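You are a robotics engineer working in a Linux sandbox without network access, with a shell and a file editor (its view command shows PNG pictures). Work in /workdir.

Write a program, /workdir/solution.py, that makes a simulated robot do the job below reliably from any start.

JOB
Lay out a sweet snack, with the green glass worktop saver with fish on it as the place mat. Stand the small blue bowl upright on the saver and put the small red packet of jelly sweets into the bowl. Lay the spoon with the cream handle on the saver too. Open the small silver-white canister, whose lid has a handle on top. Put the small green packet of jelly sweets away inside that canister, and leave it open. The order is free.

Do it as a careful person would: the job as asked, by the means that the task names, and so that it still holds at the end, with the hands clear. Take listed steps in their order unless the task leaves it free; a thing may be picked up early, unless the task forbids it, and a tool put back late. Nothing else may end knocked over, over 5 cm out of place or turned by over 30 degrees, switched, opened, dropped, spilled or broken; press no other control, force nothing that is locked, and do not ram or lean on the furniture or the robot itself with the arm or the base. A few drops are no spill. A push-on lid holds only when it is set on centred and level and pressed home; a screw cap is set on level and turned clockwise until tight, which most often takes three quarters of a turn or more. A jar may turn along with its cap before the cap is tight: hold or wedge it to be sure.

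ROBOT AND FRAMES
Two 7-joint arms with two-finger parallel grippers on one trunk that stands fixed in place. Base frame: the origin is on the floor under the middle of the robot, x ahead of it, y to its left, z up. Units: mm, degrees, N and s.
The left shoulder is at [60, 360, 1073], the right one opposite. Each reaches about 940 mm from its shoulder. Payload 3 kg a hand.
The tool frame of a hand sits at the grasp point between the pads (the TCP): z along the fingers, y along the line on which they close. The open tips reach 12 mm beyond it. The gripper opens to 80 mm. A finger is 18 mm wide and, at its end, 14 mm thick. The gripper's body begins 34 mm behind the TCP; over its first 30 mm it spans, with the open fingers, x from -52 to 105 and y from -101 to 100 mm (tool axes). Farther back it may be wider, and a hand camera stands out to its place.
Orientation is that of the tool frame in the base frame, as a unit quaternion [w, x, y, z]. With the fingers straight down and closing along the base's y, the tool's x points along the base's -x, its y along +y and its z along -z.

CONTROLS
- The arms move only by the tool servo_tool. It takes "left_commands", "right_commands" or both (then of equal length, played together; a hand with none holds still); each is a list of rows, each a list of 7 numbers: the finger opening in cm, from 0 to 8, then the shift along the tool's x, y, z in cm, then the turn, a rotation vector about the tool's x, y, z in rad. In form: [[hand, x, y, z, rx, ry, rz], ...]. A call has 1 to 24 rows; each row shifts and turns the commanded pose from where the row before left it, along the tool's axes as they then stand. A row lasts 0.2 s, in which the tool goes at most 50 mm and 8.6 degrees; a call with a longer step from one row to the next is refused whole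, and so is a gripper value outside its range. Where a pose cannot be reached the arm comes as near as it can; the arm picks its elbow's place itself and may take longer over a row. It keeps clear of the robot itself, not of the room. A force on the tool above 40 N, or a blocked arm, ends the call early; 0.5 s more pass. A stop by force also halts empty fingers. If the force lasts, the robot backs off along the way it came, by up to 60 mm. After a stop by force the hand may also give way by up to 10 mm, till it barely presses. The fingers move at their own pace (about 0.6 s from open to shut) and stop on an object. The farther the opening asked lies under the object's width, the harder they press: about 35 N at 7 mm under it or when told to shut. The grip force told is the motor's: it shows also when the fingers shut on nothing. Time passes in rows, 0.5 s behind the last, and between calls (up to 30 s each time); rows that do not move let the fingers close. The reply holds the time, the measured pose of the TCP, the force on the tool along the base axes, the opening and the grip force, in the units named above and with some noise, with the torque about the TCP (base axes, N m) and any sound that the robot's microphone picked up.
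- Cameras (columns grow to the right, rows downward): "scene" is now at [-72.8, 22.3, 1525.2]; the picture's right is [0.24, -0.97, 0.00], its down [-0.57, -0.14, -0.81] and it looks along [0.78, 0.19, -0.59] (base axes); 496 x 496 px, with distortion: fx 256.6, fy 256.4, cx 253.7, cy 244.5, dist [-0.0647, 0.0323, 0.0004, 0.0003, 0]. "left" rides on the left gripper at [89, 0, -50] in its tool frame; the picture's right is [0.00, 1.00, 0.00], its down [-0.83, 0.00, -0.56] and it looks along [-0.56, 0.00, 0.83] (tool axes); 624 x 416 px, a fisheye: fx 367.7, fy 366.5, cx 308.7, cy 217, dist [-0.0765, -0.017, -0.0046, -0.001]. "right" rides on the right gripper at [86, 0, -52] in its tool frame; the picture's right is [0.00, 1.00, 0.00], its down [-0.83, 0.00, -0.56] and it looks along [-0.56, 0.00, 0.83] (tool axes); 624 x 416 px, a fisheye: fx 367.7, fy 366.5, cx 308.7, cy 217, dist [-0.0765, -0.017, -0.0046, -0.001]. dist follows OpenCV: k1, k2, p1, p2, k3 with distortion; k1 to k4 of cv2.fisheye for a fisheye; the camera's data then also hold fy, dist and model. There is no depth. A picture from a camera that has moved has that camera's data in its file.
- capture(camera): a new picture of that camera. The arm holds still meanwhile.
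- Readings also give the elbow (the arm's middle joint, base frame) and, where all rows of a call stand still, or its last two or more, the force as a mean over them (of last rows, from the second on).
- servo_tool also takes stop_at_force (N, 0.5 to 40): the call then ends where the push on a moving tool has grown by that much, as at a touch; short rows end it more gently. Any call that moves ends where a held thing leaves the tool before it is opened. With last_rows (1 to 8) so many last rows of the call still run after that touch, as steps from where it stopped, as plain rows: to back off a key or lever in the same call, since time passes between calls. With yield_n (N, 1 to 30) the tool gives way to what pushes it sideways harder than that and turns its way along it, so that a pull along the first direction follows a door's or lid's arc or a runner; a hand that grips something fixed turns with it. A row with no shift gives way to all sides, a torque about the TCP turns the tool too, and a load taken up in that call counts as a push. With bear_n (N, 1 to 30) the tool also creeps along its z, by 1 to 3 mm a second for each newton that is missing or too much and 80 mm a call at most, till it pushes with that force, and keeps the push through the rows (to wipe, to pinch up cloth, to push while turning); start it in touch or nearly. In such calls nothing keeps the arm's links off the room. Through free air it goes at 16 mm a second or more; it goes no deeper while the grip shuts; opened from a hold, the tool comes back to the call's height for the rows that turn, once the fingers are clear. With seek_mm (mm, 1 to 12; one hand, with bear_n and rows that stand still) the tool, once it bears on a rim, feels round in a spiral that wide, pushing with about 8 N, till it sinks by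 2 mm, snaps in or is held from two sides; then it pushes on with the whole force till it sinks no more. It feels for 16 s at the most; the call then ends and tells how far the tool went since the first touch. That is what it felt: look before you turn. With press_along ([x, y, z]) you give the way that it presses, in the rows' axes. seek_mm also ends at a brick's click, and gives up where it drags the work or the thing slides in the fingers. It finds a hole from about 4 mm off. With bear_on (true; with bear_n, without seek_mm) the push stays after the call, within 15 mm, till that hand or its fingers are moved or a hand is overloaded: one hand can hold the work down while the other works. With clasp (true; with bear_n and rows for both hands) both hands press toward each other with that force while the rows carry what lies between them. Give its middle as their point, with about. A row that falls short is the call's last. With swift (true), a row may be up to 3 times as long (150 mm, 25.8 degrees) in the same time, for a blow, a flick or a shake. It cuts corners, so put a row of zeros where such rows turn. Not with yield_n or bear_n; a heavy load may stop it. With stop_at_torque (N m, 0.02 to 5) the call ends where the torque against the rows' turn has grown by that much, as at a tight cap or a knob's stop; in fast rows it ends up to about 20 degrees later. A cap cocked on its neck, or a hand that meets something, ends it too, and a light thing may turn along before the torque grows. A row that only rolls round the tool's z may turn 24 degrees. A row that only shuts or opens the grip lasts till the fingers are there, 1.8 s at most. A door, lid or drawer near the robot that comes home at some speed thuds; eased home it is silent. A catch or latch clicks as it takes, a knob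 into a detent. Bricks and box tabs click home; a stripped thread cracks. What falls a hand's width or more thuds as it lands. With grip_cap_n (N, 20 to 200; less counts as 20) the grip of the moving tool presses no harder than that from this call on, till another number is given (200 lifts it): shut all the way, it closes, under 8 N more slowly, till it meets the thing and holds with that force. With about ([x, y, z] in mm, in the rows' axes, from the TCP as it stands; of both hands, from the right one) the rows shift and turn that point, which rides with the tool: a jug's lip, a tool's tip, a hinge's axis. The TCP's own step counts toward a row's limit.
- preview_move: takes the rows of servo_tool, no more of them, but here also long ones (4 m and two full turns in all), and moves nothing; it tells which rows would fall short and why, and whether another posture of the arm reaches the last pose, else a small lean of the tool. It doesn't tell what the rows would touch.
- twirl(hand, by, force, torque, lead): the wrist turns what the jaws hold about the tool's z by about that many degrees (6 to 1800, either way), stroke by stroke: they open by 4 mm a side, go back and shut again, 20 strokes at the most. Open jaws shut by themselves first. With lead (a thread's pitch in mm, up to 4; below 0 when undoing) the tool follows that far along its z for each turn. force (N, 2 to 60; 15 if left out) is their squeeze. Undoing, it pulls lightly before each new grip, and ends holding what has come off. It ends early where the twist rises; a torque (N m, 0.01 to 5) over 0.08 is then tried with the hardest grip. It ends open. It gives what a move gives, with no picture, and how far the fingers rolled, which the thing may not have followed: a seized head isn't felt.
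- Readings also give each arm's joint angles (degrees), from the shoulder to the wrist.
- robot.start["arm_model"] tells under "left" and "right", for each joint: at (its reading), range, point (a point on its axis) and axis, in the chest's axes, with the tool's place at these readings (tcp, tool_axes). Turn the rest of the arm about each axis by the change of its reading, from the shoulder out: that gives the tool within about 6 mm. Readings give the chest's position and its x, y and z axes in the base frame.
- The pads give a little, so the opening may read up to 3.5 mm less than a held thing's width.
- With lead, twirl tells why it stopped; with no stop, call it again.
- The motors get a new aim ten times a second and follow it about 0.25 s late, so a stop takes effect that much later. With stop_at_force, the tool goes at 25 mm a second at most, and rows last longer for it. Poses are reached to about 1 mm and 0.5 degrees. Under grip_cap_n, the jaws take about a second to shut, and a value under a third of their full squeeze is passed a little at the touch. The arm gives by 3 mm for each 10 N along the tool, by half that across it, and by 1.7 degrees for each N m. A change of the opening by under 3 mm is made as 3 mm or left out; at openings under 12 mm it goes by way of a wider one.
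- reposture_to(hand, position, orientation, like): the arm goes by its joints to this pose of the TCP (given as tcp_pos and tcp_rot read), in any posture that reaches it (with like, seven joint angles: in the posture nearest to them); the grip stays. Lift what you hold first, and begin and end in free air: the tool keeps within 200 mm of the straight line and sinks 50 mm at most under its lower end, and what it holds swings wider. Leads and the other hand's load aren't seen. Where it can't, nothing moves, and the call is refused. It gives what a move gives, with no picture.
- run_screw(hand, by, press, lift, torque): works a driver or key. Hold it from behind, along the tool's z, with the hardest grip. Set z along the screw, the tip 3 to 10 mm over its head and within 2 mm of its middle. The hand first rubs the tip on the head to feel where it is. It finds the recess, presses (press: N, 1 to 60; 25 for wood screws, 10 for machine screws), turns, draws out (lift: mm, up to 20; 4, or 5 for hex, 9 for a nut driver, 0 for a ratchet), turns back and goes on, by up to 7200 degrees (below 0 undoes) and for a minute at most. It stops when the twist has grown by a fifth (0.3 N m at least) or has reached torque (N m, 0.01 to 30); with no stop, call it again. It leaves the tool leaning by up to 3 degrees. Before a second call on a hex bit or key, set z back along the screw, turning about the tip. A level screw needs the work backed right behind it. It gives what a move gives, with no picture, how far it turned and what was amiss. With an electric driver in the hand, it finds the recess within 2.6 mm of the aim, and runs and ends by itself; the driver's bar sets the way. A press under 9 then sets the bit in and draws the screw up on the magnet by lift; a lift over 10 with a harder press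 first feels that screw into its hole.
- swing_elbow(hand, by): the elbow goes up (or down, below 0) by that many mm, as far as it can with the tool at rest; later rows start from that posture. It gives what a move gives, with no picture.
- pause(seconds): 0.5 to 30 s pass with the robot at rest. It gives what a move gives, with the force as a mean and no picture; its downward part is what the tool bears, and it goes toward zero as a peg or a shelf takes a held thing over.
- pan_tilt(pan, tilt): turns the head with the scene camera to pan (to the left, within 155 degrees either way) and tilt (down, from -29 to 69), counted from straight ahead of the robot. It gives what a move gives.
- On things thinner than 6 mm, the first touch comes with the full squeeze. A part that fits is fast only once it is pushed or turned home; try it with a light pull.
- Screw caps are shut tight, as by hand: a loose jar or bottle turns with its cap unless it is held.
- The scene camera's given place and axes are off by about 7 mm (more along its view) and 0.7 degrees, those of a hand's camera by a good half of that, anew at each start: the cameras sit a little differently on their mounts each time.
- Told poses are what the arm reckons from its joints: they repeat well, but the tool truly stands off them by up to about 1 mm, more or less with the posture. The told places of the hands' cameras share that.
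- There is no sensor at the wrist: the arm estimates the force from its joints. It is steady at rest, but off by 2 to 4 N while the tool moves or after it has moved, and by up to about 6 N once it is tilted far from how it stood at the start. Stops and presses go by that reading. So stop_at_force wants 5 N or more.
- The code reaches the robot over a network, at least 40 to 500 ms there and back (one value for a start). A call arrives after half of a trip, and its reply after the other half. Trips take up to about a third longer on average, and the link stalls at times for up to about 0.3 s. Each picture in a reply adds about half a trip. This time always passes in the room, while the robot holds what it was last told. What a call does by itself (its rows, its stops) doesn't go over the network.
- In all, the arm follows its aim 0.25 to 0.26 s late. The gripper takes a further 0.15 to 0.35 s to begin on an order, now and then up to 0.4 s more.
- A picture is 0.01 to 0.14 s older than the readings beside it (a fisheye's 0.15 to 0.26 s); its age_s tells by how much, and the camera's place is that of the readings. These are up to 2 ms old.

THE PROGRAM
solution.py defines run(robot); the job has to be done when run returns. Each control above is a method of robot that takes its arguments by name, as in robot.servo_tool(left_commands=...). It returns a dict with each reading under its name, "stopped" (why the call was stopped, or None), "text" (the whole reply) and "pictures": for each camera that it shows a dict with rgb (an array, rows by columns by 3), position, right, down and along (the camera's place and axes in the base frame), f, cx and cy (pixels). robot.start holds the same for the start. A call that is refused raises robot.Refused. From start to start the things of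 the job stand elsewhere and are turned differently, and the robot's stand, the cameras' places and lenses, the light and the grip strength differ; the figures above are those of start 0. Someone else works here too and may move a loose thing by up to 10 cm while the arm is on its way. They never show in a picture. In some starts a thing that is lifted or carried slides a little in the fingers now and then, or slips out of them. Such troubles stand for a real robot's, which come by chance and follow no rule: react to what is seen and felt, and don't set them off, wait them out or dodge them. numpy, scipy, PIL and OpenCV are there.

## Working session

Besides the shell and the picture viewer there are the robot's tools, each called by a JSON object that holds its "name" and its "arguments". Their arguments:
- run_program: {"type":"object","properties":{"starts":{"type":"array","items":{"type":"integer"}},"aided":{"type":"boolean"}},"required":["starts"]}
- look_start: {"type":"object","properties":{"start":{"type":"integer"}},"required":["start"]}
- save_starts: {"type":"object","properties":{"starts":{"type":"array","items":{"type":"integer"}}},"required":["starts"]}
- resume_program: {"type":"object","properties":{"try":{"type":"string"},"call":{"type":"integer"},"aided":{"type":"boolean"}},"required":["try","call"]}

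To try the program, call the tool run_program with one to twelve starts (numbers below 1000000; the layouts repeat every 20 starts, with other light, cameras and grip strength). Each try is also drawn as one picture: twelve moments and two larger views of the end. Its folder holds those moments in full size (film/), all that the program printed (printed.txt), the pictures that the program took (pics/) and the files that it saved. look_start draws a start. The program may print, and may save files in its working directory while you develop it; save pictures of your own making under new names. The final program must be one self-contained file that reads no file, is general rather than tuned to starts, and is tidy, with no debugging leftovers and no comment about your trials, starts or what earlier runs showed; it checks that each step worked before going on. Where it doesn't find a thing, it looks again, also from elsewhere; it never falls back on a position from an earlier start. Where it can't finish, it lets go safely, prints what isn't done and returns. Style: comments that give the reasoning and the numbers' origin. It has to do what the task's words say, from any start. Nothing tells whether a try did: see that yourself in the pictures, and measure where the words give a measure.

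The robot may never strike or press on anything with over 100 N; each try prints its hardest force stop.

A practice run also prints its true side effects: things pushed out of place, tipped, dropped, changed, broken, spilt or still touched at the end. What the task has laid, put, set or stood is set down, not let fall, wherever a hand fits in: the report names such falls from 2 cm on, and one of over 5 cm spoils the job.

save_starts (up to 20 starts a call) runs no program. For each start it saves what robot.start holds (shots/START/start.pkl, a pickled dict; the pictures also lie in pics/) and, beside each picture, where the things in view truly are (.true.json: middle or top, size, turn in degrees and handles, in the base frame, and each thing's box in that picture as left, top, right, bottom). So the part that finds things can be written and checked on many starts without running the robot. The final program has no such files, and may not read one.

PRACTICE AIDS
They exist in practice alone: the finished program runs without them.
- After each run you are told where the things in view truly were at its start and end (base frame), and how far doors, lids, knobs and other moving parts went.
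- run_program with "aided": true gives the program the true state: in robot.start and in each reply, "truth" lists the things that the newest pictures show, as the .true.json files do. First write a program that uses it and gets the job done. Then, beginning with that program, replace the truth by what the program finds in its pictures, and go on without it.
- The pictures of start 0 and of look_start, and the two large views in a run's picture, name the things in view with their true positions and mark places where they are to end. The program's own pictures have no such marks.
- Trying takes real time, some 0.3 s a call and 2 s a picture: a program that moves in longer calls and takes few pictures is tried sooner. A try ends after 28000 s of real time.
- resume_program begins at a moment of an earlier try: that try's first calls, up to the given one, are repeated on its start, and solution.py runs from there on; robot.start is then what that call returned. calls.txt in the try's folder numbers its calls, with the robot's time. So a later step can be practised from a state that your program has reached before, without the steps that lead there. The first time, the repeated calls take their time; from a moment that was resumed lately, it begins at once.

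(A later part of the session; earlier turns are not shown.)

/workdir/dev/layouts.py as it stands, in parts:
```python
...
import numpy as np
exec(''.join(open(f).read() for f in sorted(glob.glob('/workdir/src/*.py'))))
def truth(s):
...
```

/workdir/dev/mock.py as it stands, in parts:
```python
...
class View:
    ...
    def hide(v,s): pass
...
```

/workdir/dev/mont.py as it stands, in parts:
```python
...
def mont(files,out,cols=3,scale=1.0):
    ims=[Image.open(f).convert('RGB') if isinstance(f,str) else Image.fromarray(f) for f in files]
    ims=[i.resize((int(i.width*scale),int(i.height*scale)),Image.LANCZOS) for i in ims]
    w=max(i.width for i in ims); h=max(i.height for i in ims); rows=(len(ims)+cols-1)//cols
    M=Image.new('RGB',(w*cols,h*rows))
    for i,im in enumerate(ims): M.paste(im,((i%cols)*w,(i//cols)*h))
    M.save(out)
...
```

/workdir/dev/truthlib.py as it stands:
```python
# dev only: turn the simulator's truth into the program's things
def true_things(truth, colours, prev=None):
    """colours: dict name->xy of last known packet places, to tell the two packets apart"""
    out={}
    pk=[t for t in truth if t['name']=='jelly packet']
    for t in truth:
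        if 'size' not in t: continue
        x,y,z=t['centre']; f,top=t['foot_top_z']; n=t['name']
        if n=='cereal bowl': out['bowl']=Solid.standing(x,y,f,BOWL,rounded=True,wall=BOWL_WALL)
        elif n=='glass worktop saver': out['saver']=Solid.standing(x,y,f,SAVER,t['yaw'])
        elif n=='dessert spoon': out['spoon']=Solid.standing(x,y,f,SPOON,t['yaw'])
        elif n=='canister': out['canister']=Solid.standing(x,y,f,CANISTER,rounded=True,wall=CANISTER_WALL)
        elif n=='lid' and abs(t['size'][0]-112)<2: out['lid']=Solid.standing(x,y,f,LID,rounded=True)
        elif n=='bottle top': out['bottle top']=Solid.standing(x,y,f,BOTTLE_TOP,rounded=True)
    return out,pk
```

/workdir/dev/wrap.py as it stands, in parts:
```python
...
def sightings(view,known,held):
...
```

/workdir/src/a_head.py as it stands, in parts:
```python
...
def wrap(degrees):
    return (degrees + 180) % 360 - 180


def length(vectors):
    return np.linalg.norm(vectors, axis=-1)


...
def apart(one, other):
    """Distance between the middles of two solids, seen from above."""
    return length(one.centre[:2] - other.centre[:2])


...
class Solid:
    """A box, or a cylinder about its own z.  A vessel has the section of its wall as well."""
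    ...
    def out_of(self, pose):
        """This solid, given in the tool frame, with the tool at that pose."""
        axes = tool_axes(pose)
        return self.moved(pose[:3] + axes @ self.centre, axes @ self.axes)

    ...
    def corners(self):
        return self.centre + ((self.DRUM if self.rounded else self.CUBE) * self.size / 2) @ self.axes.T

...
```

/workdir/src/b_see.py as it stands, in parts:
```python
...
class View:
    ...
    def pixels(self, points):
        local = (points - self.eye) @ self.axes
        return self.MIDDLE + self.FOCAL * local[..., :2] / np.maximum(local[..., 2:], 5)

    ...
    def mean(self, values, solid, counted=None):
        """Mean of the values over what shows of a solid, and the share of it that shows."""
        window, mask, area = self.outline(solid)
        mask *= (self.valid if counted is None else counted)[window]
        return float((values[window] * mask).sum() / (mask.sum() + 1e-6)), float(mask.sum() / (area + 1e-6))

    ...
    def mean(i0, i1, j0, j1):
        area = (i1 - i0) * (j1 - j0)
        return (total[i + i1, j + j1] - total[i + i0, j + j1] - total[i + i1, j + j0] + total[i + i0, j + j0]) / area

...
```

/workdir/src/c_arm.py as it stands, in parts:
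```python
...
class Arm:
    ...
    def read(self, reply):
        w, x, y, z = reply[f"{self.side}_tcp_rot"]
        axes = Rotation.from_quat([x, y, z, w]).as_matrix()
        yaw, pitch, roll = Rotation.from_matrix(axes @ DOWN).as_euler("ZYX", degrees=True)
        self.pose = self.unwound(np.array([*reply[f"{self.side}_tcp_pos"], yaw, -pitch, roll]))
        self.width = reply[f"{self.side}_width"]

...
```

```bash
cd /workdir; cat dev/mock.py; cat dev/draw.py; cat dev/layouts.json | head -c 1500
```

```text
"""kinematic stand-in: perfect sight, rigid grasp, touch by height"""
exec(open('/workdir/dev/layouts.py').read().split("if __name__")[0])
exec(open('/workdir/dev/truthlib.py').read())
import time
LAY=json.load(open('/workdir/dev/layouts.json'))
def world_of(s):
    th,pk=true_things(truth(s),None)
    for t in pk:
        n='red packet' if list(t['centre'][:2])==LAY[str(s%20)]['red'] else 'green packet'
        th[n]=Solid.standing(*t['centre'][:2],TOP,PACKET,t['yaw'])
    c=th['canister'].centre; th['lid']=Solid.standing(c[0],c[1],1031,LID,rounded=True)
    b=th['bowl'].centre; th['jar']=Solid.standing(b[0]+80,b[1]-120,TOP,JAR,rounded=True)
    sv=th['saver'].centre; th.setdefault('bottle top',Solid.standing(sv[0]+110,sv[1]-170,916,BOTTLE_TOP,rounded=True))
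    th.update(fixtures(*LAY[str(s%20)]['corner']))
    return th
class Abort(Exception): pass
class Mock:
    def __init__(m,s):
        m.start=pickle.load(open(f'/workdir/shots/{s}/start.pkl','rb')); m.w=world_of(s); m.t=0; m.pics=0; m.calls=0
        m.p={}; m.R={}; m.width={}; m.held={}; m.worst={}; m.hook=None
        for a in('left','right'):
            w,x,y,z=m.start[a+'_tcp_rot']; m.R[a]=Rotation.from_quat([x,y,z,w]).as_matrix(); m.p[a]=np.array(m.start[a+'_tcp_pos']); m.width[a]=80
    def pose(m,a):
        e=Rotation.from_matrix(m.R[a]@DOWN).as_euler('ZYX',degrees=True); return np.r_[m.p[a],e[0],-e[1],e[2]]
    def support(m,n):
        o=m.w[n]; h=np.r_[o.centre[:2],TOP]
        if n!='bowl' and m.w['bowl'].inset(h)>30: return m.w['bowl'].foot+BOWL_SEAT
        return TOP+6*(m.w['saver'].inset(h)>0)
    def servo_tool(m,stop_at_force=None,bear_n=None,press_along=None,**k):
        (key,rows),=k.items(); a=key.split('_')[0]; stopped=None; m.calls+=1; m.t+=0.8
        assert 1<=len(rows)<=24
        for r in rows:
            r=np.array(r); assert length(r[1:4])<=5 and np.degrees(length(r[4:]))<=8.6,r
            m.t+=max(0.2,length(r[1:4])/2.5 if stop_at_force else 0)
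            if bear_n:
                m.w[m.pressed].centre+=m.R[a]@r[1:4]*10
            m.p[a]=m.p[a]+m.R[a]@r[1:4]*10; m.R[a]=m.R[a]@Rotation.from_rotvec(r[4:]).as_matrix(); P=m.pose(a)
            if a in m.held:
                n,l=m.held[a]; m.w[n]=l.out_of(P)
                if r[0]>0:
                    o=m.w[n] if m.w[n].rounded else m.w[n].footed(np.eye(3)[2]); fall=o.foot-m.support(n); o.centre[2]-=fall; m.w[n]=o; del m.held[a]
                    m.log.append(f'put {n} {a[0]} {P.round()} fall {fall:.0f}')
                elif stop_at_force and m.w[n].foot<m.support(n): stopped='touch'; break
            if a not in m.held:
                m.width[a]=r[0]*10
                if r[0]==0 and stop_at_force:
                    hit=[n for n in('spoon','red packet','green packet') if m.w[n].distance(carried(hand_skin(0),P)).min()<0]
                    if hit: m.pressed=hit[0]; m.log.append(f'press {hit[0]} {a[0]} {P.round()}'); stopped='touch'; break
                elif r[0]==0 and len(rows)==1:
                    for n in('spoon','red packet','green packet','lid','bowl'):
                        if m.w[n].distance(m.p[a])<10:
                            l=as_held(m.w[n],P); m.held[a]=(n,l); m.log.append(f'take {n} {a[0]} {P.round()}')
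                            m.width[a]={'spoon':13,'lid':20,'bowl':6.5}.get(n) or l.size[np.abs(l.axes[1]).argmax()]; break
            if m.hook: m.hook(m,a)
        out={'stopped':stopped}
        for a in m.p:
            x,y,z,w=Rotation.from_matrix(m.R[a]).as_quat(); out.update({a+'_tcp_rot':[w,x,y,z],a+'_tcp_pos':m.p[a].tolist(),a+'_width':m.width[a]})
        return out
    def capture(m,camera): m.pics+=1; m.t+=0.5; return {'pictures':{camera:m.p[camera]}}
class View:
    def __init__(v,pic,*a): v.eye=pic+(0,0,90)
    def hide(v,s): pass
def in_hand(view,arm): return arm.load
def mounting_error(*a): return np.zeros(3)
def sightings(view,known,held): return {n:o.moved(o.centre,o.axes) for n,o in M.w.items() if n!=held}
_route=route
def route(things,arm,goal):
    try: return _route(things,arm,goal)
    except Setback:
        goal=arm.unwound(goal); print('ROUTE',arm.side,arm.pose.round(),goal.round(),arm.holding)
        ob=without(things,arm.holding)
        for h in(1100,1200,1300):
            ends=[shifted(e,up=max(h-e[2],0)) for e in(arm.pose,goal)]
            for nm,a,b in zip(('rise','cross','sink'),[arm.pose,*ends],[*ends,goal]):
                leg=arm.drawn_in(line(a,b)); g=gaps(ob,arm,leg,arm.skin())
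                print('  ',h,nm,'strain',arm.strain(leg).max().round(2),{n:(g[0,i].round(),g[:,i].min().round(),g[-1,i].round()) for i,n in enumerate(ob) if g[:,i].min()<18})
        raise Abort
def disturb(m,name,rng,gap=10):
    o=m.w[name]
    for _ in range(200):
        d=toward(rng.uniform(0,360))*rng.uniform(40,100); n=o.moved(o.centre+d,turn(2,rng.uniform(-30,30))@o.axes); sk=n.skin()
        if m.w['worktop'].inset(sk).min()>0 and all(b.distance(sk).min()>gap and n.distance(b.centre)>0 for k,b in m.w.items() if k not in(name,'worktop','side top')) and min(length(n.centre[:2]-(60,y)) for y in(360,-360))<880:
            m.w[name]=n; return
def go(s,seed=None,verbose=True):
    global M
    M=Mock(s); M.log=[]; t=time.time()
    if seed is not None:
        rng=np.random.default_rng(seed)
        for n in('spoon','red packet','green packet'): disturb(M,n,rng)
    job=Job(M); fh=job.free_hands; cnt=[0]
    def free():
        cnt[0]+=1
        if cnt[0]>2: raise Abort
        fh()
    job.free_hands=free
    try: unmet=job.do()
    except Abort: unmet=[Goal('ABORT',0,0,0)]
    print(f'== {s} {seed} unmet',[g.words for g in unmet],f'sim {M.t:.0f}s calls {M.calls} pics {M.pics} cpu {time.time()-t:.0f}s takes',sum(l[0]=='t' for l in M.log),flush=True)
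    if verbose: print('   '+'\n   '.join(M.log))
if __name__=='__main__':
    np.set_printoptions(suppress=True,linewidth=200,legacy='1.25')
    for s in sys.argv[1:]: go(int(s))
exec(open('/workdir/dev/mock.py').read().split("if __name__=='__main__':\n    np.set")[0])
sys.path.insert(0,'/workdir/dev'); from mont import mont
def draw(w,title='',extra=()):
    im=np.full((560,900,3),255,np.uint8); px=lambda p:np.c_[450-p[:,1],1060-p[:,0]].round().astype(np.int32)
    col={'red packet':(220,0,0),'green packet':(0,160,0),'bowl':(0,0,220),'spoon':(200,160,60),'saver':(0,160,160)}
    for n,o in list(w.items())+list(extra):
        if n=='cupboard': continue
        cv2.polylines(im,[cv2.convexHull(px(o.corners()))],True,col.get(n,(60,60,60)),2)
        if n=='spoon': cv2.circle(im,px((o.centre+66*o.axes[:,0])[None])[0].tolist(),14,col[n],-1)
    cv2.putText(im,title,(10,30),0,1,(0,0,0),2); return im
if __name__=='__main__':
    mont([draw(world_of(int(s)),s) for s in sys.argv[1:]],'/workdir/v/a.png',3,0.6)
{"0": {"corner": [533, -222], "red": [652.0, 70.0]}, "1": {"corner": [533.0, -322.0], "red": [639.0, -165.0]}, "2": {"corner": [533.0, -322.0], "red": [822.0, -120.0]}, "3": {"corner": [533, -272], "red": [747.0, 79.0]}, "4": {"corner": [533.0, -322.0], "red": [670.0, -62.0]}, "5": {"corner": [533, -322], "red": [723.0, -314.0]}, "6": {"corner": [533.0, -272.0], "red": [719.0, -124.0]}, "7": {"corner": [533.0, -272.0], "red": [713.0, -47.0]}, "8": {"corner": [583.0, -222.0], "red": [712.0, 22.0]}, "9": {"corner": [533, -322], "red": [789.0, -112.0]}, "10": {"corner": [533.0, -322.0], "red": [661.0, -213.0]}, "11": {"corner": [533.0, -222.0], "red": [717.0, -13.0]}, "12": {"corner": [533.0, -222.0], "red": [630.0, -202.0]}, "13": {"corner": [533.0, -272.0], "red": [745.0, 55.0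]}, "14": {"corner": [533.0, -222.0], "red": [850.0, -107.0]}, "15": {"corner": [533.0, -222.0], "red": [782.0, -78.0]}, "16": {"corner": [583.0, -322.0], "red": [741.0, -284.0]}, "17": {"corner": [533.0, -272.0], "red": [625.0, -265.0]}, "18": {"corner": [533.0, -272.0], "red": [743.0, 25.0]}, "19": {"corner": [533.0, -272.0], "red": [601.0, -235.0]}}
```

```bash
cd /workdir; cat > dev/vw.py <<'EOF'
import pickle,glob,sys,json,time
import numpy as np
exec(''.join(open(f).read() for f in sorted(glob.glob('/workdir/src/*.py'))))
sys.path.insert(0,'/workdir/dev'); from mont import mont
np.set_printoptions(suppress=True,linewidth=200,legacy='1.25',precision=2)
def load(f):
    r=pickle.load(open(f,'rb'))
    for k in('known','truth','found','load'):
        if r.get(k): r[k]={n:Solid(*v) for n,v in r[k].items()}
    r['view']=lambda: mk(r); r['f']=f
    return r
def mk(r):
    v=View(r['pic'],r['pose'],r['width'],r['shift'])
    if r['held']: v.hide(r['load']['l'].out_of(r['pose']))
    return v
def rgb(v):
    g=v.light+5.18; im=np.exp(np.dstack([g+v.red,g,g+v.blue]))-8
    im=np.clip(im,0,255); im[~v.valid]=im[~v.valid]*0.4+(60,0,60)
    return np.ascontiguousarray(im.astype(np.uint8))
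def wire(im,v,s,col):
    if (s.centre-v.eye)@v.axes[:,2]>0: cv2.polylines(im,[cv2.convexHull(v.pixels(s.corners()).round().astype(np.int32))],True,col,1)
def ev(e): return np.dstack([(np.clip(e,0,1)*255).astype(np.uint8)]*3)
def path(a):
    if a.endswith('.pkl'): return a
    run,n=a.split(':'); return glob.glob(f'/workdir/runs/{int(run):03d}_*/view{int(n):03d}.pkl')[0]
if __name__=='__main__':
    ims=[]
    for a in sys.argv[3:]:
        r=load(path(a)); im=r['pic']['rgb'].copy(); cv2.putText(im,a,(5,20),0,0.6,(255,255,0),2); ims.append(im)
    mont(ims,'/workdir/v/a.png',int(sys.argv[1]),float(sys.argv[2]))
EOF
python3 dev/vw.py 3 1 8:4 8:7 8:10 8:40 8:49 8:61 8:77 8:93 8:86 8:103 8:111 8:114
```

```text
(no output)
```

View /workdir/v/a.png

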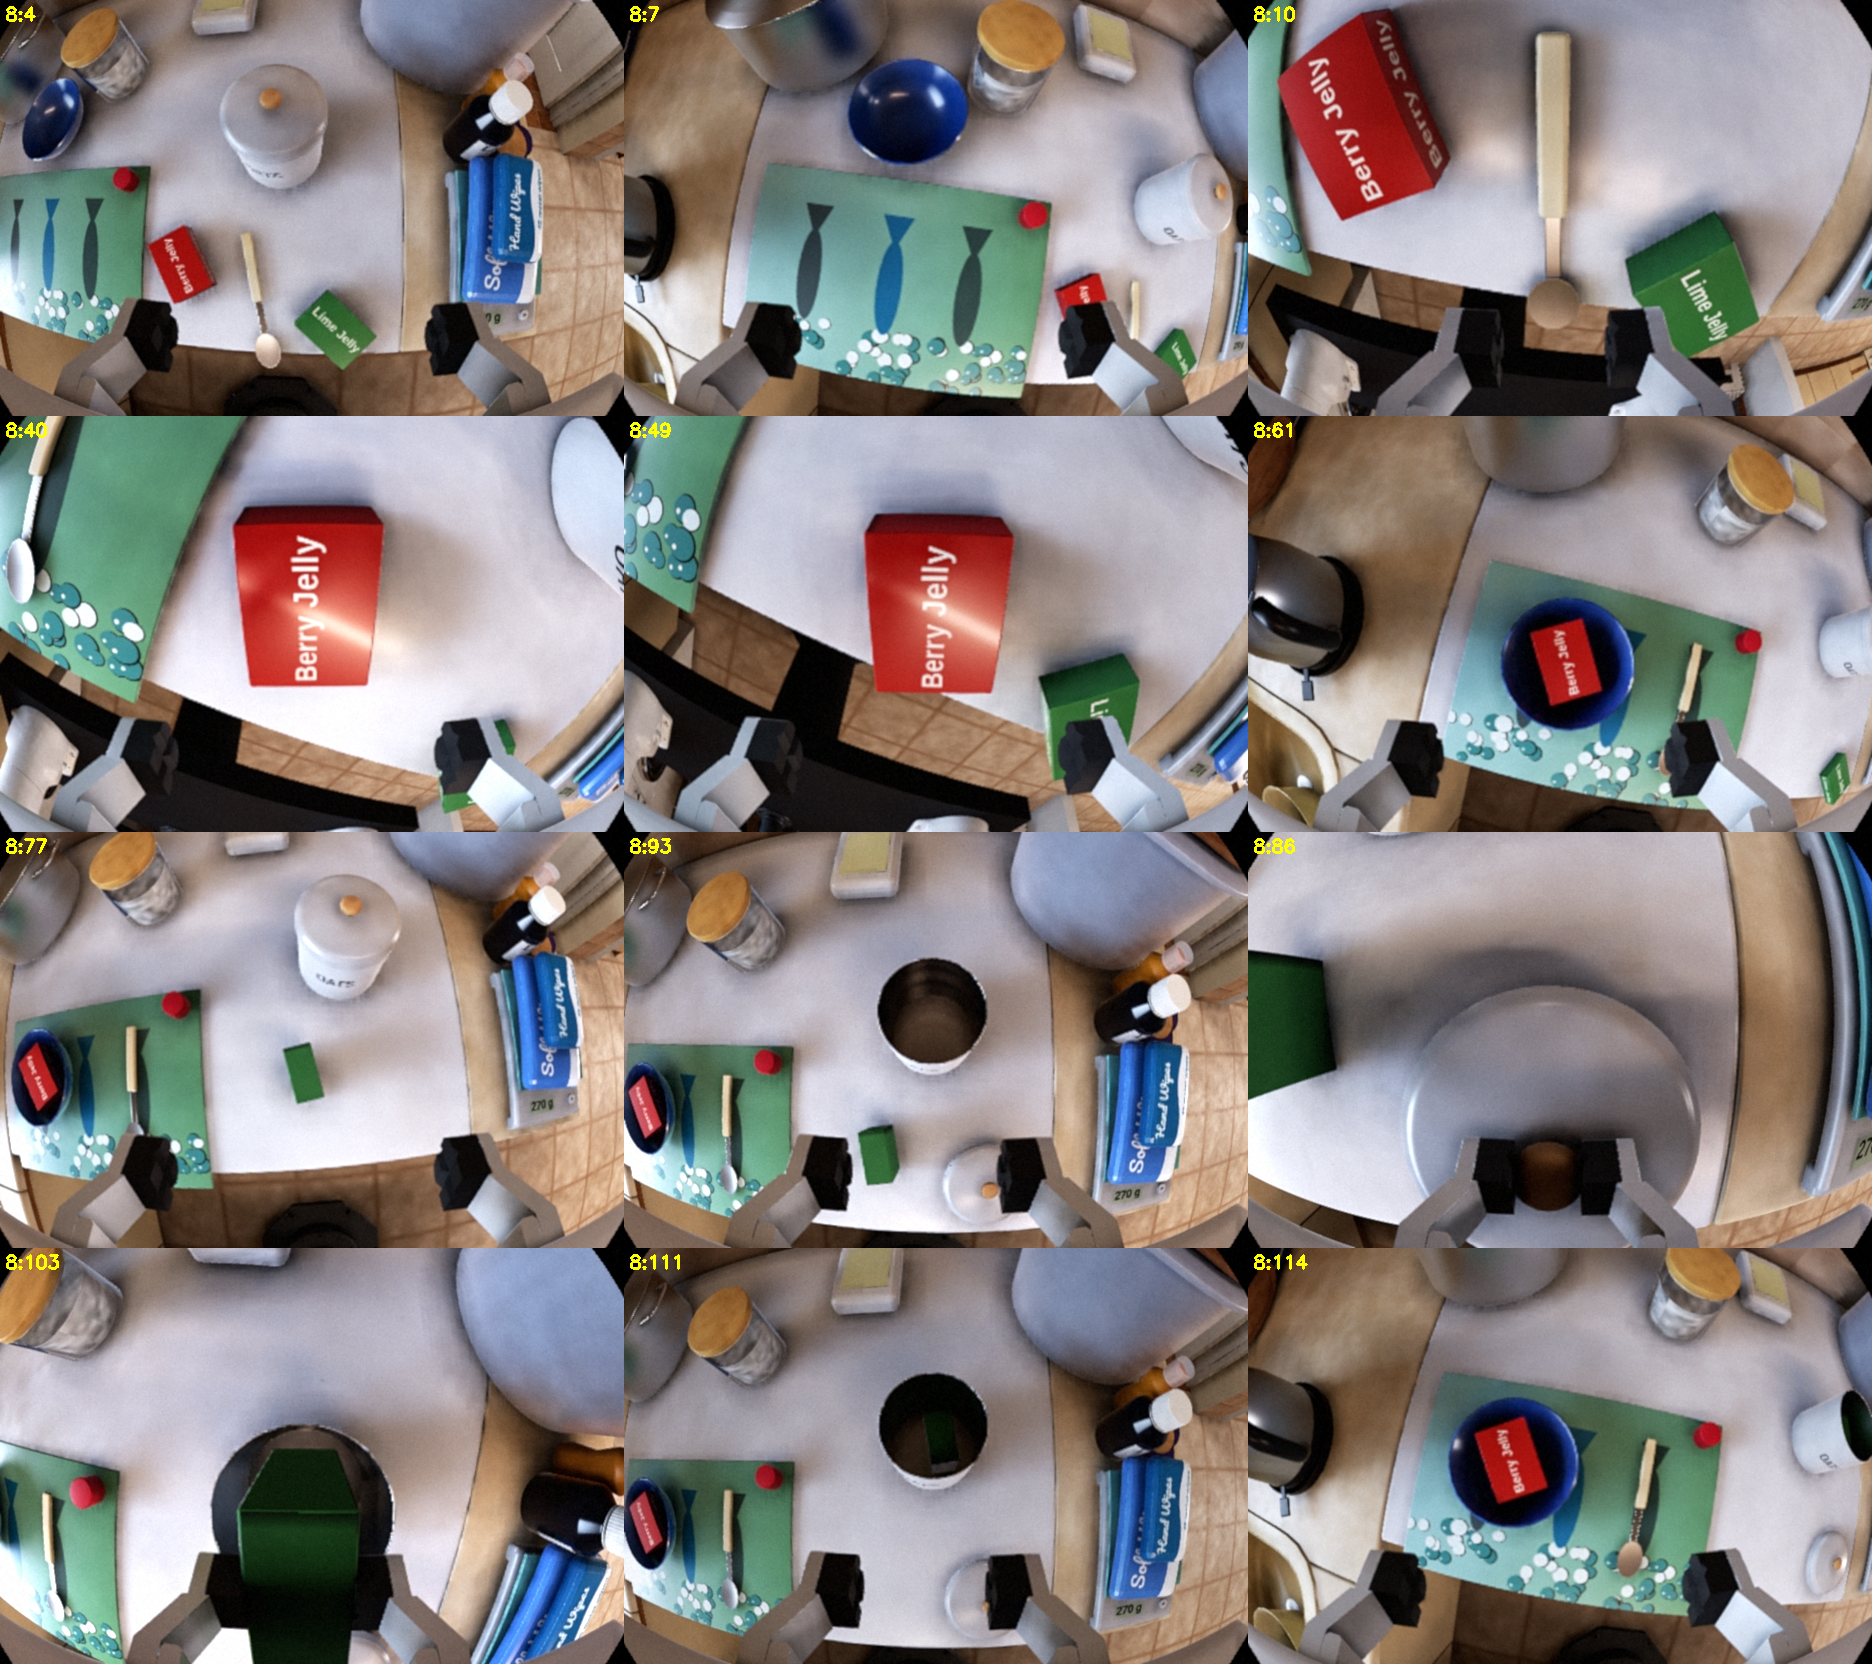

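```bash
cd /workdir; cat > dev/ev.py <<'EOF'
exec(open('/workdir/dev/vw.py').read().split("if __name__")[0])
NAMES=('saver','bowl','spoon','red packet','green packet','lid','canister','bottle top','jar')
def judge(r,found,v,quiet=False):
    th=r['truth'] or {}; msg=[]; nbad=nmiss=0
    for n in NAMES:
        f,t=found.get(n),th.get(n)
        if n==r['held']: continue
        if f is not None and t is not None:
            e=f.centre-t.centre; ey=0 if f.rounded else wrap(f.yaw-t.yaw) if n=='spoon' else wrap(2*(f.yaw-t.yaw))/2
            bad=length(e)>14 or (abs(ey)>12 and f.size[2]<80) or (f.size!=t.size).any(); nbad+=bad
            if bad or not quiet: msg.append(f"{n[:5]}{'!!' if bad else ''} {e[0]:.0f},{e[1]:.0f}"+(f",z{e[2]:.0f}" if abs(e[2])>2 else '')+('' if f.rounded else f" {ey:.0f}d"))
        elif f is not None:
            k=r['known'].get(n); odd=k is not None and apart(f,k)>25
            if odd or not quiet: msg.append(f"{n[:5]}{'??' if odd else ''} at {f.centre.round().astype(int)}")
        elif t is not None:
            sh=v.mean(v.light,t)[1] if (t.centre-v.eye)@v.axes[:,2]>0 else 0
            if sh>0.8 and not(n=='lid' and 0): msg.append(f"[{n[:5]} missed {sh:.1f}]"); nmiss+=1
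    return msg,nbad,nmiss
def one(f,quiet):
    r=load(f); v=r['view'](); t0=time.time(); found=sightings(v,r['known'],r['held']); dt=time.time()-t0
    msg,b,m=judge(r,found,r['view'](),quiet)
    if 'worktop' in found and r.get('corner'):
        e=found['worktop'].corners().min(0)[:2]-r['corner']
        if length(e)>12 or not quiet: msg.append(f'corner {e}')
    return f"{f[14:17]}:{f[-7:-4]} z{r['pose'][2]:.0f} {r['held'] or ''}: "+' | '.join(msg),len(msg),b,m
if __name__=='__main__':
    from multiprocessing import Pool
    quiet='-q' in sys.argv; fs=[]
    for a in sys.argv[1:]:
        if a=='-q': continue
        fs+= [path(a)] if ':' in a else sorted(glob.glob(f'/workdir/runs/{int(a):03d}_*/view*.pkl'))
    B=Mi=0
    with Pool(2) as p:
        for s,n,b,m in p.imap(partial(one,quiet=quiet),fs):
            B+=b; Mi+=m
            if n: print(s)
    print('views',len(fs),'bad',B,'missed',Mi)
EOF
cat > dev/t8.py <<'EOF'
exec(open('/workdir/dev/vw.py').read().split("if __name__")[0])
ims=[]
for a,e in (('8:40','reddish'),('8:61','reddish'),('8:4','wooden'),('8:7','wooden'),('8:77','wooden'),('8:4','cream'),('8:111','greenish'),('8:103','dark'),('8:77','greenish')):
    r=load(path(a)); v=r['view'](); ims+=[rgb(v),ev(getattr(v,e)()*v.valid)]
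mont(ims,'/workdir/v/a.png',4,0.6)
EOF
python3 dev/t8.py; python3 dev/ev.py 8 -q
```

```text
008:004 z1280 : spoon!! 473,47 76d | lid!! 63,14,z-121 | [canis missed 1.0]
008:007 z1281 : lid!! 145,567 | canis!! 145,567
008:010 z1014 : spoon!! 91,20 179d
008:022 z1279 : [green missed 1.0] | [lid missed 1.0] | [canis missed 1.0]
008:025 z1042 : [spoon missed 0.9]
008:037 z1280 : [green missed 0.9] | lid!! -245,564 | canis!! -245,564
008:040 z1021 : [red p missed 1.0]
008:047 z1280 : green!! 7,14,z28 -1d | [lid missed 1.0] | [canis missed 1.0]
008:049 z1021 : [red p missed 1.0]
008:061 z1279 : [red p missed 1.1] | [green missed 0.8]
008:070 z998 green packet: [canis missed 0.9]
008:077 z1280 : [red p missed 1.0] | [green missed 1.1] | lid!! 343,555,z-121 | [canis missed 1.0]
008:081 z1153 : [spoon missed 1.0]
008:086 z977 lid: green!! -4,33,z-27 -8d
008:093 z1280 : [bowl missed 1.0] | [spoon missed 1.1] | [red p missed 1.0] | lid!! 413,477,z121 | canis!! 216,403
008:098 z1075 : [spoon missed 1.0] | [lid missed 0.8] | [bottl missed 0.9]
008:103 z1150 green packet: [spoon missed 1.0]
008:111 z1280 : [spoon missed 1.1] | [red p missed 1.0] | green!! 14,3,z-4 9d | lid!! 413,478,z121 | canis!! 216,404
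008:114 z1279 : [red p missed 1.1] | [green missed 1.0] | [canis missed 0.9]
views 24 bad 15 missed 29
```

View /workdir/v/a.png

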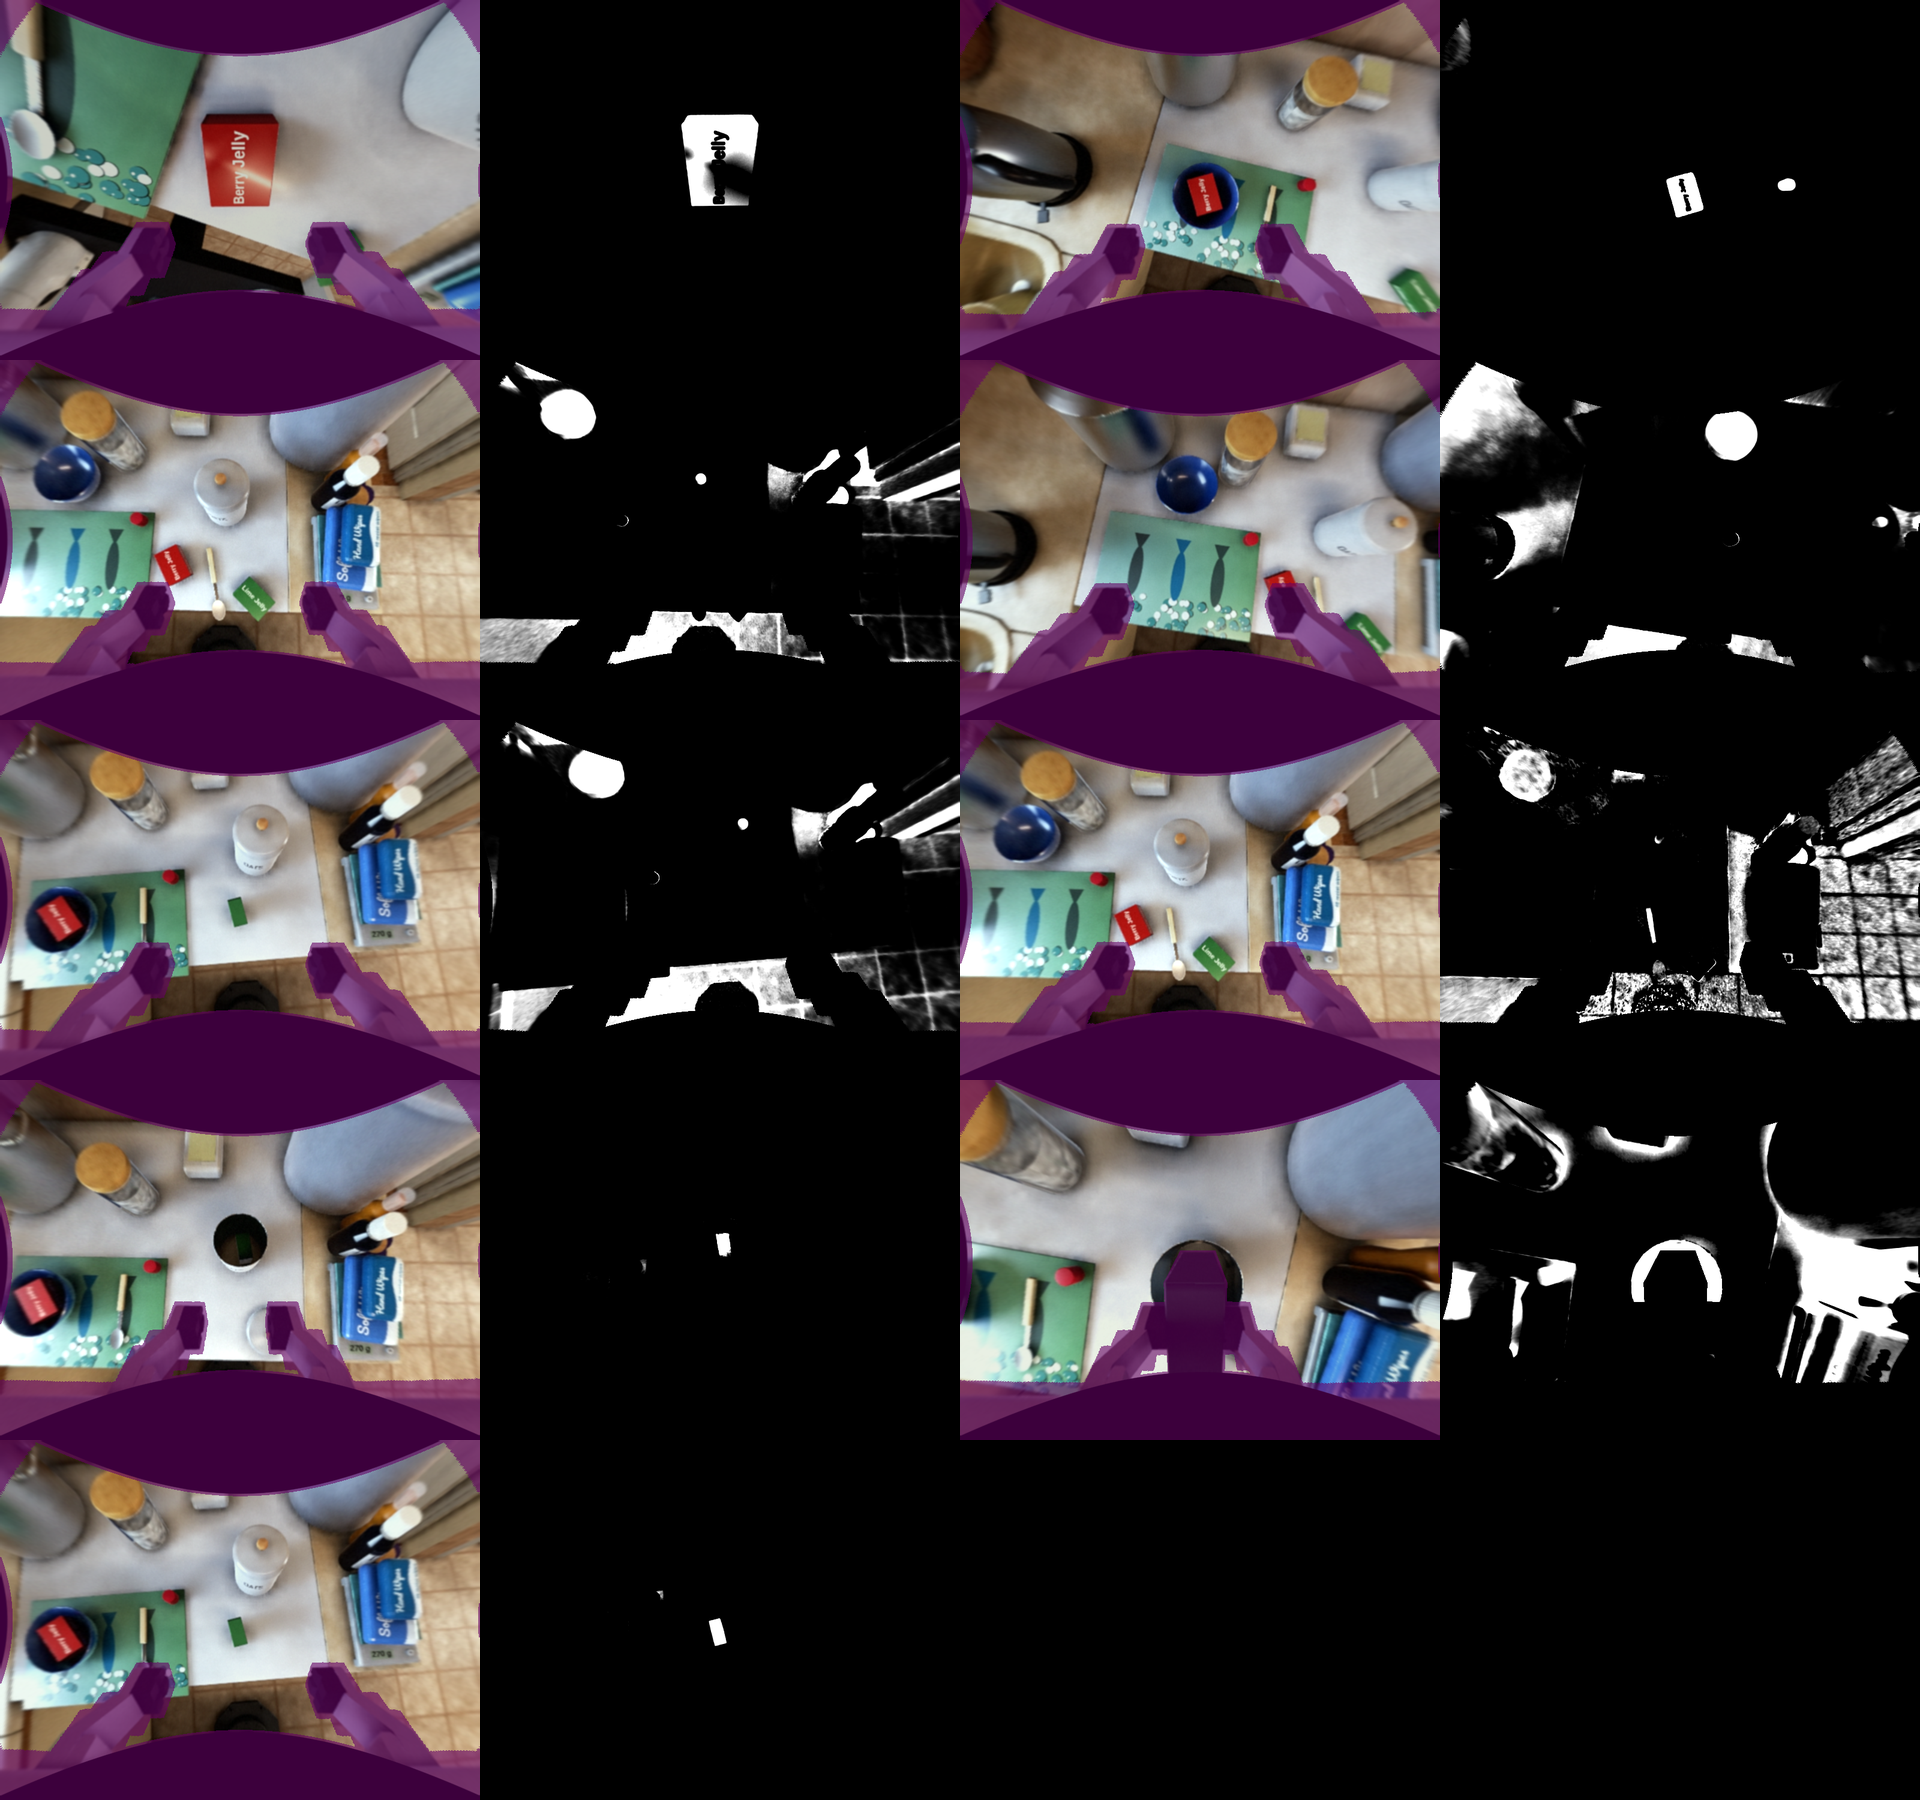

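```bash
cd /workdir; cat > dev/t9.py <<'EOF'
exec(open('/workdir/dev/vw.py').read().split("if __name__")[0])
_fit=View.fit; _find=View.find
def fit(s,e,sh,st,steps):
    o=_fit(s,e,sh,st,steps); print('    fit',st.round(),'->',o[0].centre.round(),o[0].size,round(o[0].yaw),'merit %.2f shown %.2f'%o[1:]); return o
def find(s,e,shapes,*a,**k):
    print('  find',shapes[0](700,0,0).size); o=_find(s,e,shapes,*a,**k); return o
View.fit=fit; View.find=find
for a in sys.argv[1:]:
    r=load(path(a)); print(a,{n:(t.centre.round(),round(t.yaw)) for n,t in r['truth'].items()}); sightings(r['view'](),r['known'],r['held'])
EOF
python3 dev/t9.py 8:77 8:61 8:40 8:103
```

```text
8:77 {'bowl': (array([678., 403., 944.]), 0), 'saver': (array([655., 335., 913.]), 0), 'spoon': (array([655., 241., 920.]), 180), 'canister': (array([810., -55., 978.]), 0), 'lid': (array([ 810.,  -55., 1053.]), 0), 'bottle top': (array([765., 165., 931.]), 0), 'red packet': (array([681., 406., 951.]), 30), 'green packet': (array([660.,   3., 952.]), -69)}
  find [270. 400.   6.]
    fit [656. 344. 180.] -> [656. 342. 913.] [270. 400.   6.] 180 merit 0.86 shown 0.73
  find [147. 147.   1.]
    fit [676. 381.] -> [679. 406. 972.] [147. 147.   1.] 0 merit 0.80 shown 0.99
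  find [85. 60. 30.]
    fit [683. 447.  33.] -> [683. 446. 931.] [85. 60. 30.] 33 merit 0.20 shown 0.98
    fit [683. 447.  93.] -> [682. 423. 951.] [85. 60. 30.] -148 merit 0.42 shown 0.94
    fit [683. 447. 153.] -> [683. 446. 931.] [85. 60. 30.] 155 merit 0.04 shown 0.87
    fit [681. 432.  33.] -> [678. 406. 966.] [85. 30. 60.] 22 merit 0.08 shown 0.88
    fit [681. 432.  93.] -> [678. 406. 966.] [85. 30. 60.] -158 merit 0.08 shown 0.88
    fit [681. 432. 153.] -> [679. 406. 966.] [85. 30. 60.] -158 merit 0.09 shown 0.88
    fit [680. 419.  33.] -> [676. 380. 978.] [60. 30. 85.] 24 merit 0.02 shown 0.78
    fit [680. 419.  93.] -> [677. 390. 978.] [60. 30. 85.] 153 merit 0.03 shown 0.75
    fit [680. 419. 153.] -> [676. 391. 978.] [60. 30. 85.] 152 merit 0.03 shown 0.75
  find [85. 60. 30.]
    fit [666.   8.  10.] -> [677.  -0. 925.] [85. 60. 30.] 20 merit 0.35 shown 1.05
    fit [666.   8.  70.] -> [671.  11. 925.] [85. 60. 30.] 40 merit 0.35 shown 1.05
    fit [666.   8. 130.] -> [675.   0. 925.] [85. 60. 30.] 145 merit 0.35 shown 1.05
    fit [665.   7.  10.] -> [675.   9. 940.] [85. 30. 60.] 12 merit 0.60 shown 1.08
    fit [665.   7.  70.] -> [676.   8. 940.] [85. 30. 60.] 9 merit 0.60 shown 1.08
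    fit [665.   7. 130.] -> [657.   6. 940.] [85. 30. 60.] -172 merit 0.59 shown 1.08
    fit [664.   7.  10.] -> [664.   6. 952.] [60. 30. 85.] 9 merit 0.73 shown 1.09
    fit [664.   7.  70.] -> [664.   6. 952.] [60. 30. 85.] 9 merit 0.73 shown 1.09
    fit [664.   7. 130.] -> [664.   7. 952.] [60. 30. 85.] -168 merit 0.73 shown 1.09
  find [88. 13.  9.]
    fit [702. 247. 179.] -> [702. 247. 920.] [88. 13.  9.] 180 merit 0.80 shown 1.14
    fit [848. 599.  15.] -> [890. 612. 914.] [88. 13.  9.] 18 merit 0.65 shown 1.10
    fit [987. 623.  62.] -> [997. 640. 914.] [88. 13.  9.] 62 merit 0.68 shown 0.72
  find [32. 32. 30.]
    fit [768. 171.] -> [768. 170. 931.] [32. 32. 30.] 0 merit 0.77 shown 1.10
  find [100. 100.  20.]
    fit [517. 334.] -> [ 502.  339. 1050.] [100. 100.  20.] 0 merit 0.60 shown 0.53
    fit [ 823. -239.] -> [ 808. -192. 1050.] [100. 100.  20.] 0 merit 0.46 shown 1.03
    fit [952. 230.] -> [ 956.  227. 1050.] [100. 100.  20.] 0 merit 0.96 shown 0.89
  find [21. 21.  6.]
    fit [ 567. -203.] -> [ 564. -204. 1069.] [21. 21.  6.] 0 merit 0.30 shown 1.11
    fit [752. 546.] -> [749. 556. 948.] [21. 21.  6.] 0 merit 0.57 shown 0.29
    fit [812. -53.] -> [ 812.  -53. 1069.] [21. 21.  6.] 0 merit 0.96 shown 0.78
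    fit [882. -74.] -> [883. -75. 948.] [21. 21.  6.] 0 merit 0.24 shown 1.18
    fit [1007.  359.] -> [1007.  359. 1069.] [21. 21.  6.] 0 merit 0.52 shown 1.13
    fit [1154.  500.] -> [1153.  500.  948.] [21. 21.  6.] 0 merit 0.64 shown 1.18
  find [102. 102.   1.]
8:61 {'bowl': (array([678., 403., 944.]), 0), 'saver': (array([655., 335., 913.]), 0), 'spoon': (array([655., 241., 920.]), 180), 'canister': (array([810., -55., 978.]), 0), 'bottle top': (array([765., 165., 931.]), 0), 'red packet': (array([681., 406., 951.]), 30), 'green packet': (array([ 577., -129.,  925.]), -134), 'lid': (array([ 810.,  -55., 1053.]), 0)}
  find [270. 400.   6.]
    fit [655. 340.   0.] -> [655. 340. 913.] [270. 400.   6.] 0 merit 0.94 shown 0.86
  find [147. 147.   1.]
    fit [679. 407.] -> [678. 408. 972.] [147. 147.   1.] 0 merit 0.81 shown 1.02
  find [85. 60. 30.]
    fit [681. 410.  30.] -> [680. 409. 951.] [85. 60. 30.] 31 merit 0.16 shown 1.05
    fit [681. 410.  90.] -> [680. 410. 951.] [85. 60. 30.] 29 merit 0.14 shown 1.05
    fit [681. 410. 150.] -> [678. 410. 951.] [85. 60. 30.] -150 merit 0.08 shown 1.05
  find [85. 60. 30.]
    fit [ 581. -126.   48.] -> [ 577. -141.  925.] [85. 60. 30.] 65 merit 0.52 shown 0.77
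    fit [ 581. -126.  108.] -> [ 578. -141.  925.] [85. 60. 30.] 65 merit 0.52 shown 0.77
    fit [ 581. -126.  168.] -> [ 544. -160.  925.] [85. 60. 30.] -165 merit 0.25 shown 0.35
    fit [ 584. -108.   48.] -> [ 574. -132.  940.] [85. 30. 60.] 47 merit 0.49 shown 0.63
    fit [ 584. -108.  108.] -> [ 574. -132.  940.] [85. 30. 60.] 47 merit 0.49 shown 0.63
    fit [ 584. -108.  168.] -> [ 574. -132.  940.] [85. 30. 60.] -133 merit 0.49 shown 0.63
    fit [586. -93.  48.] -> [ 588. -127.  952.] [60. 30. 85.] 84 merit 0.17 shown 0.54
    fit [586. -93. 108.] -> [ 581. -124.  952.] [60. 30. 85.] -137 merit 0.43 shown 0.54
    fit [586. -93. 168.] -> [ 581. -124.  952.] [60. 30. 85.] -137 merit 0.42 shown 0.54
  find [88. 13.  9.]
    fit [701. 245. 180.] -> [701. 245. 920.] [88. 13.  9.] 179 merit 0.82 shown 1.15
    fit [1021.  555.   32.] -> [1036.  562.  914.] [88. 13.  9.] 32 merit 0.67 shown 0.82
    fit [ 919. 1159.   22.] -> [ 920. 1163.  914.] [88. 13.  9.] 3 merit 0.71 shown 1.06
  find [32. 32. 30.]
    fit [768. 169.] -> [766. 172. 931.] [32. 32. 30.] 0 merit 0.75 shown 1.10
  find [100. 100.  20.]
    fit [541. 377.] -> [ 509.  448. 1050.] [100. 100.  20.] 0 merit 0.40 shown 0.60
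    fit [692. 589.] -> [ 710.  585. 1050.] [100. 100.  20.] 0 merit 0.50 shown 1.03
    fit [956. 220.] -> [ 952.  224. 1050.] [100. 100.  20.] 0 merit 0.99 shown 0.86
    fit [1059.  198.] -> [ 952.  224. 1050.] [100. 100.  20.] 0 merit 0.99 shown 0.86
  find [21. 21.  6.]
  find [102. 102.   1.]
8:40 {'bowl': (array([676., 403., 944.]), 0), 'saver': (array([655., 335., 913.]), 0), 'spoon': (array([655., 241., 920.]), 180), 'canister': (array([810., -55., 978.]), 0), 'bottle top': (array([765., 165., 931.]), 0), 'lid': (array([ 810.,  -55., 1053.]), 0), 'red packet': (array([652.,  70., 925.]), 29), 'green packet': (array([ 577., -129.,  925.]), -134)}
  find [270. 400.   6.]
  find [147. 147.   1.]
  find [85. 60. 30.]
    fit [648.  70.  28.] -> [651.  72. 925.] [85. 60. 30.] 29 merit 0.67 shown 1.02
    fit [648.  70.  88.] -> [656.  74. 925.] [85. 60. 30.] 86 merit 0.28 shown 1.02
    fit [648.  70. 148.] -> [651.  72. 925.] [85. 60. 30.] -151 merit 0.67 shown 1.02
    fit [656.  74.  28.] -> [651.  80. 940.] [85. 30. 60.] 27 merit 0.37 shown 1.03
    fit [656.  74.  88.] -> [656.  82. 940.] [85. 30. 60.] 28 merit 0.43 shown 1.03
    fit [656.  74. 148.] -> [661.  87. 940.] [85. 30. 60.] -178 merit 0.39 shown 1.02
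    fit [662.  78.  28.] -> [676.  87. 952.] [60. 30. 85.] 20 merit 0.36 shown 1.02
    fit [662.  78.  88.] -> [676.  88. 952.] [60. 30. 85.] 20 merit 0.35 shown 1.02
    fit [662.  78. 148.] -> [676.  88. 952.] [60. 30. 85.] -160 merit 0.37 shown 1.02
  find [85. 60. 30.]
  find [88. 13.  9.]
    fit [ 658. -228.    0.] -> [ 645. -227.  914.] [88. 13.  9.] 4 merit 0.67 shown 1.08
  find [32. 32. 30.]
  find [100. 100.  20.]
  find [21. 21.  6.]
    fit [ 529. -179.] -> [ 526. -183.  948.] [21. 21.  6.] 0 merit 0.43 shown 0.96
    fit [550. 218.] -> [555. 226. 954.] [21. 21.  6.] 0 merit 0.50 shown 1.03
  find [102. 102.   1.]
8:103 {'bowl': (array([678., 403., 944.]), 0), 'saver': (array([655., 335., 913.]), 0), 'spoon': (array([655., 241., 920.]), 180), 'canister': (array([810., -54., 978.]), 0), 'lid': (array([ 613., -128.,  932.]), 0), 'bottle top': (array([765., 165., 931.]), 0), 'red packet': (array([681., 406., 951.]), 30), 'green packet': (array([ 816.,  -55., 1111.]), -82)}
  find [270. 400.   6.]
    fit [659. 259.  90.] -> [591. 277. 913.] [270. 400.   6.] 90 merit 0.89 shown 0.56
  find [147. 147.   1.]
  find [85. 60. 30.]
  find [88. 13.  9.]
    fit [701. 246.   1.] -> [700. 246. 920.] [88. 13.  9.] -1 merit 0.64 shown 1.09
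  find [32. 32. 30.]
    fit [766. 166.] -> [769. 164. 931.] [32. 32. 30.] 0 merit 0.71 shown 1.07
  find [100. 100.  20.]
    fit [ 867. -230.] -> [ 869. -202. 1050.] [100. 100.  20.] 0 merit 0.34 shown 1.02
  find [21. 21.  6.]
  find [102. 102.   1.]
    fit [829. -50.] -> [ 816.  -53. 1044.] [102. 102.   1.] 0 merit 0.90 shown 0.31
```

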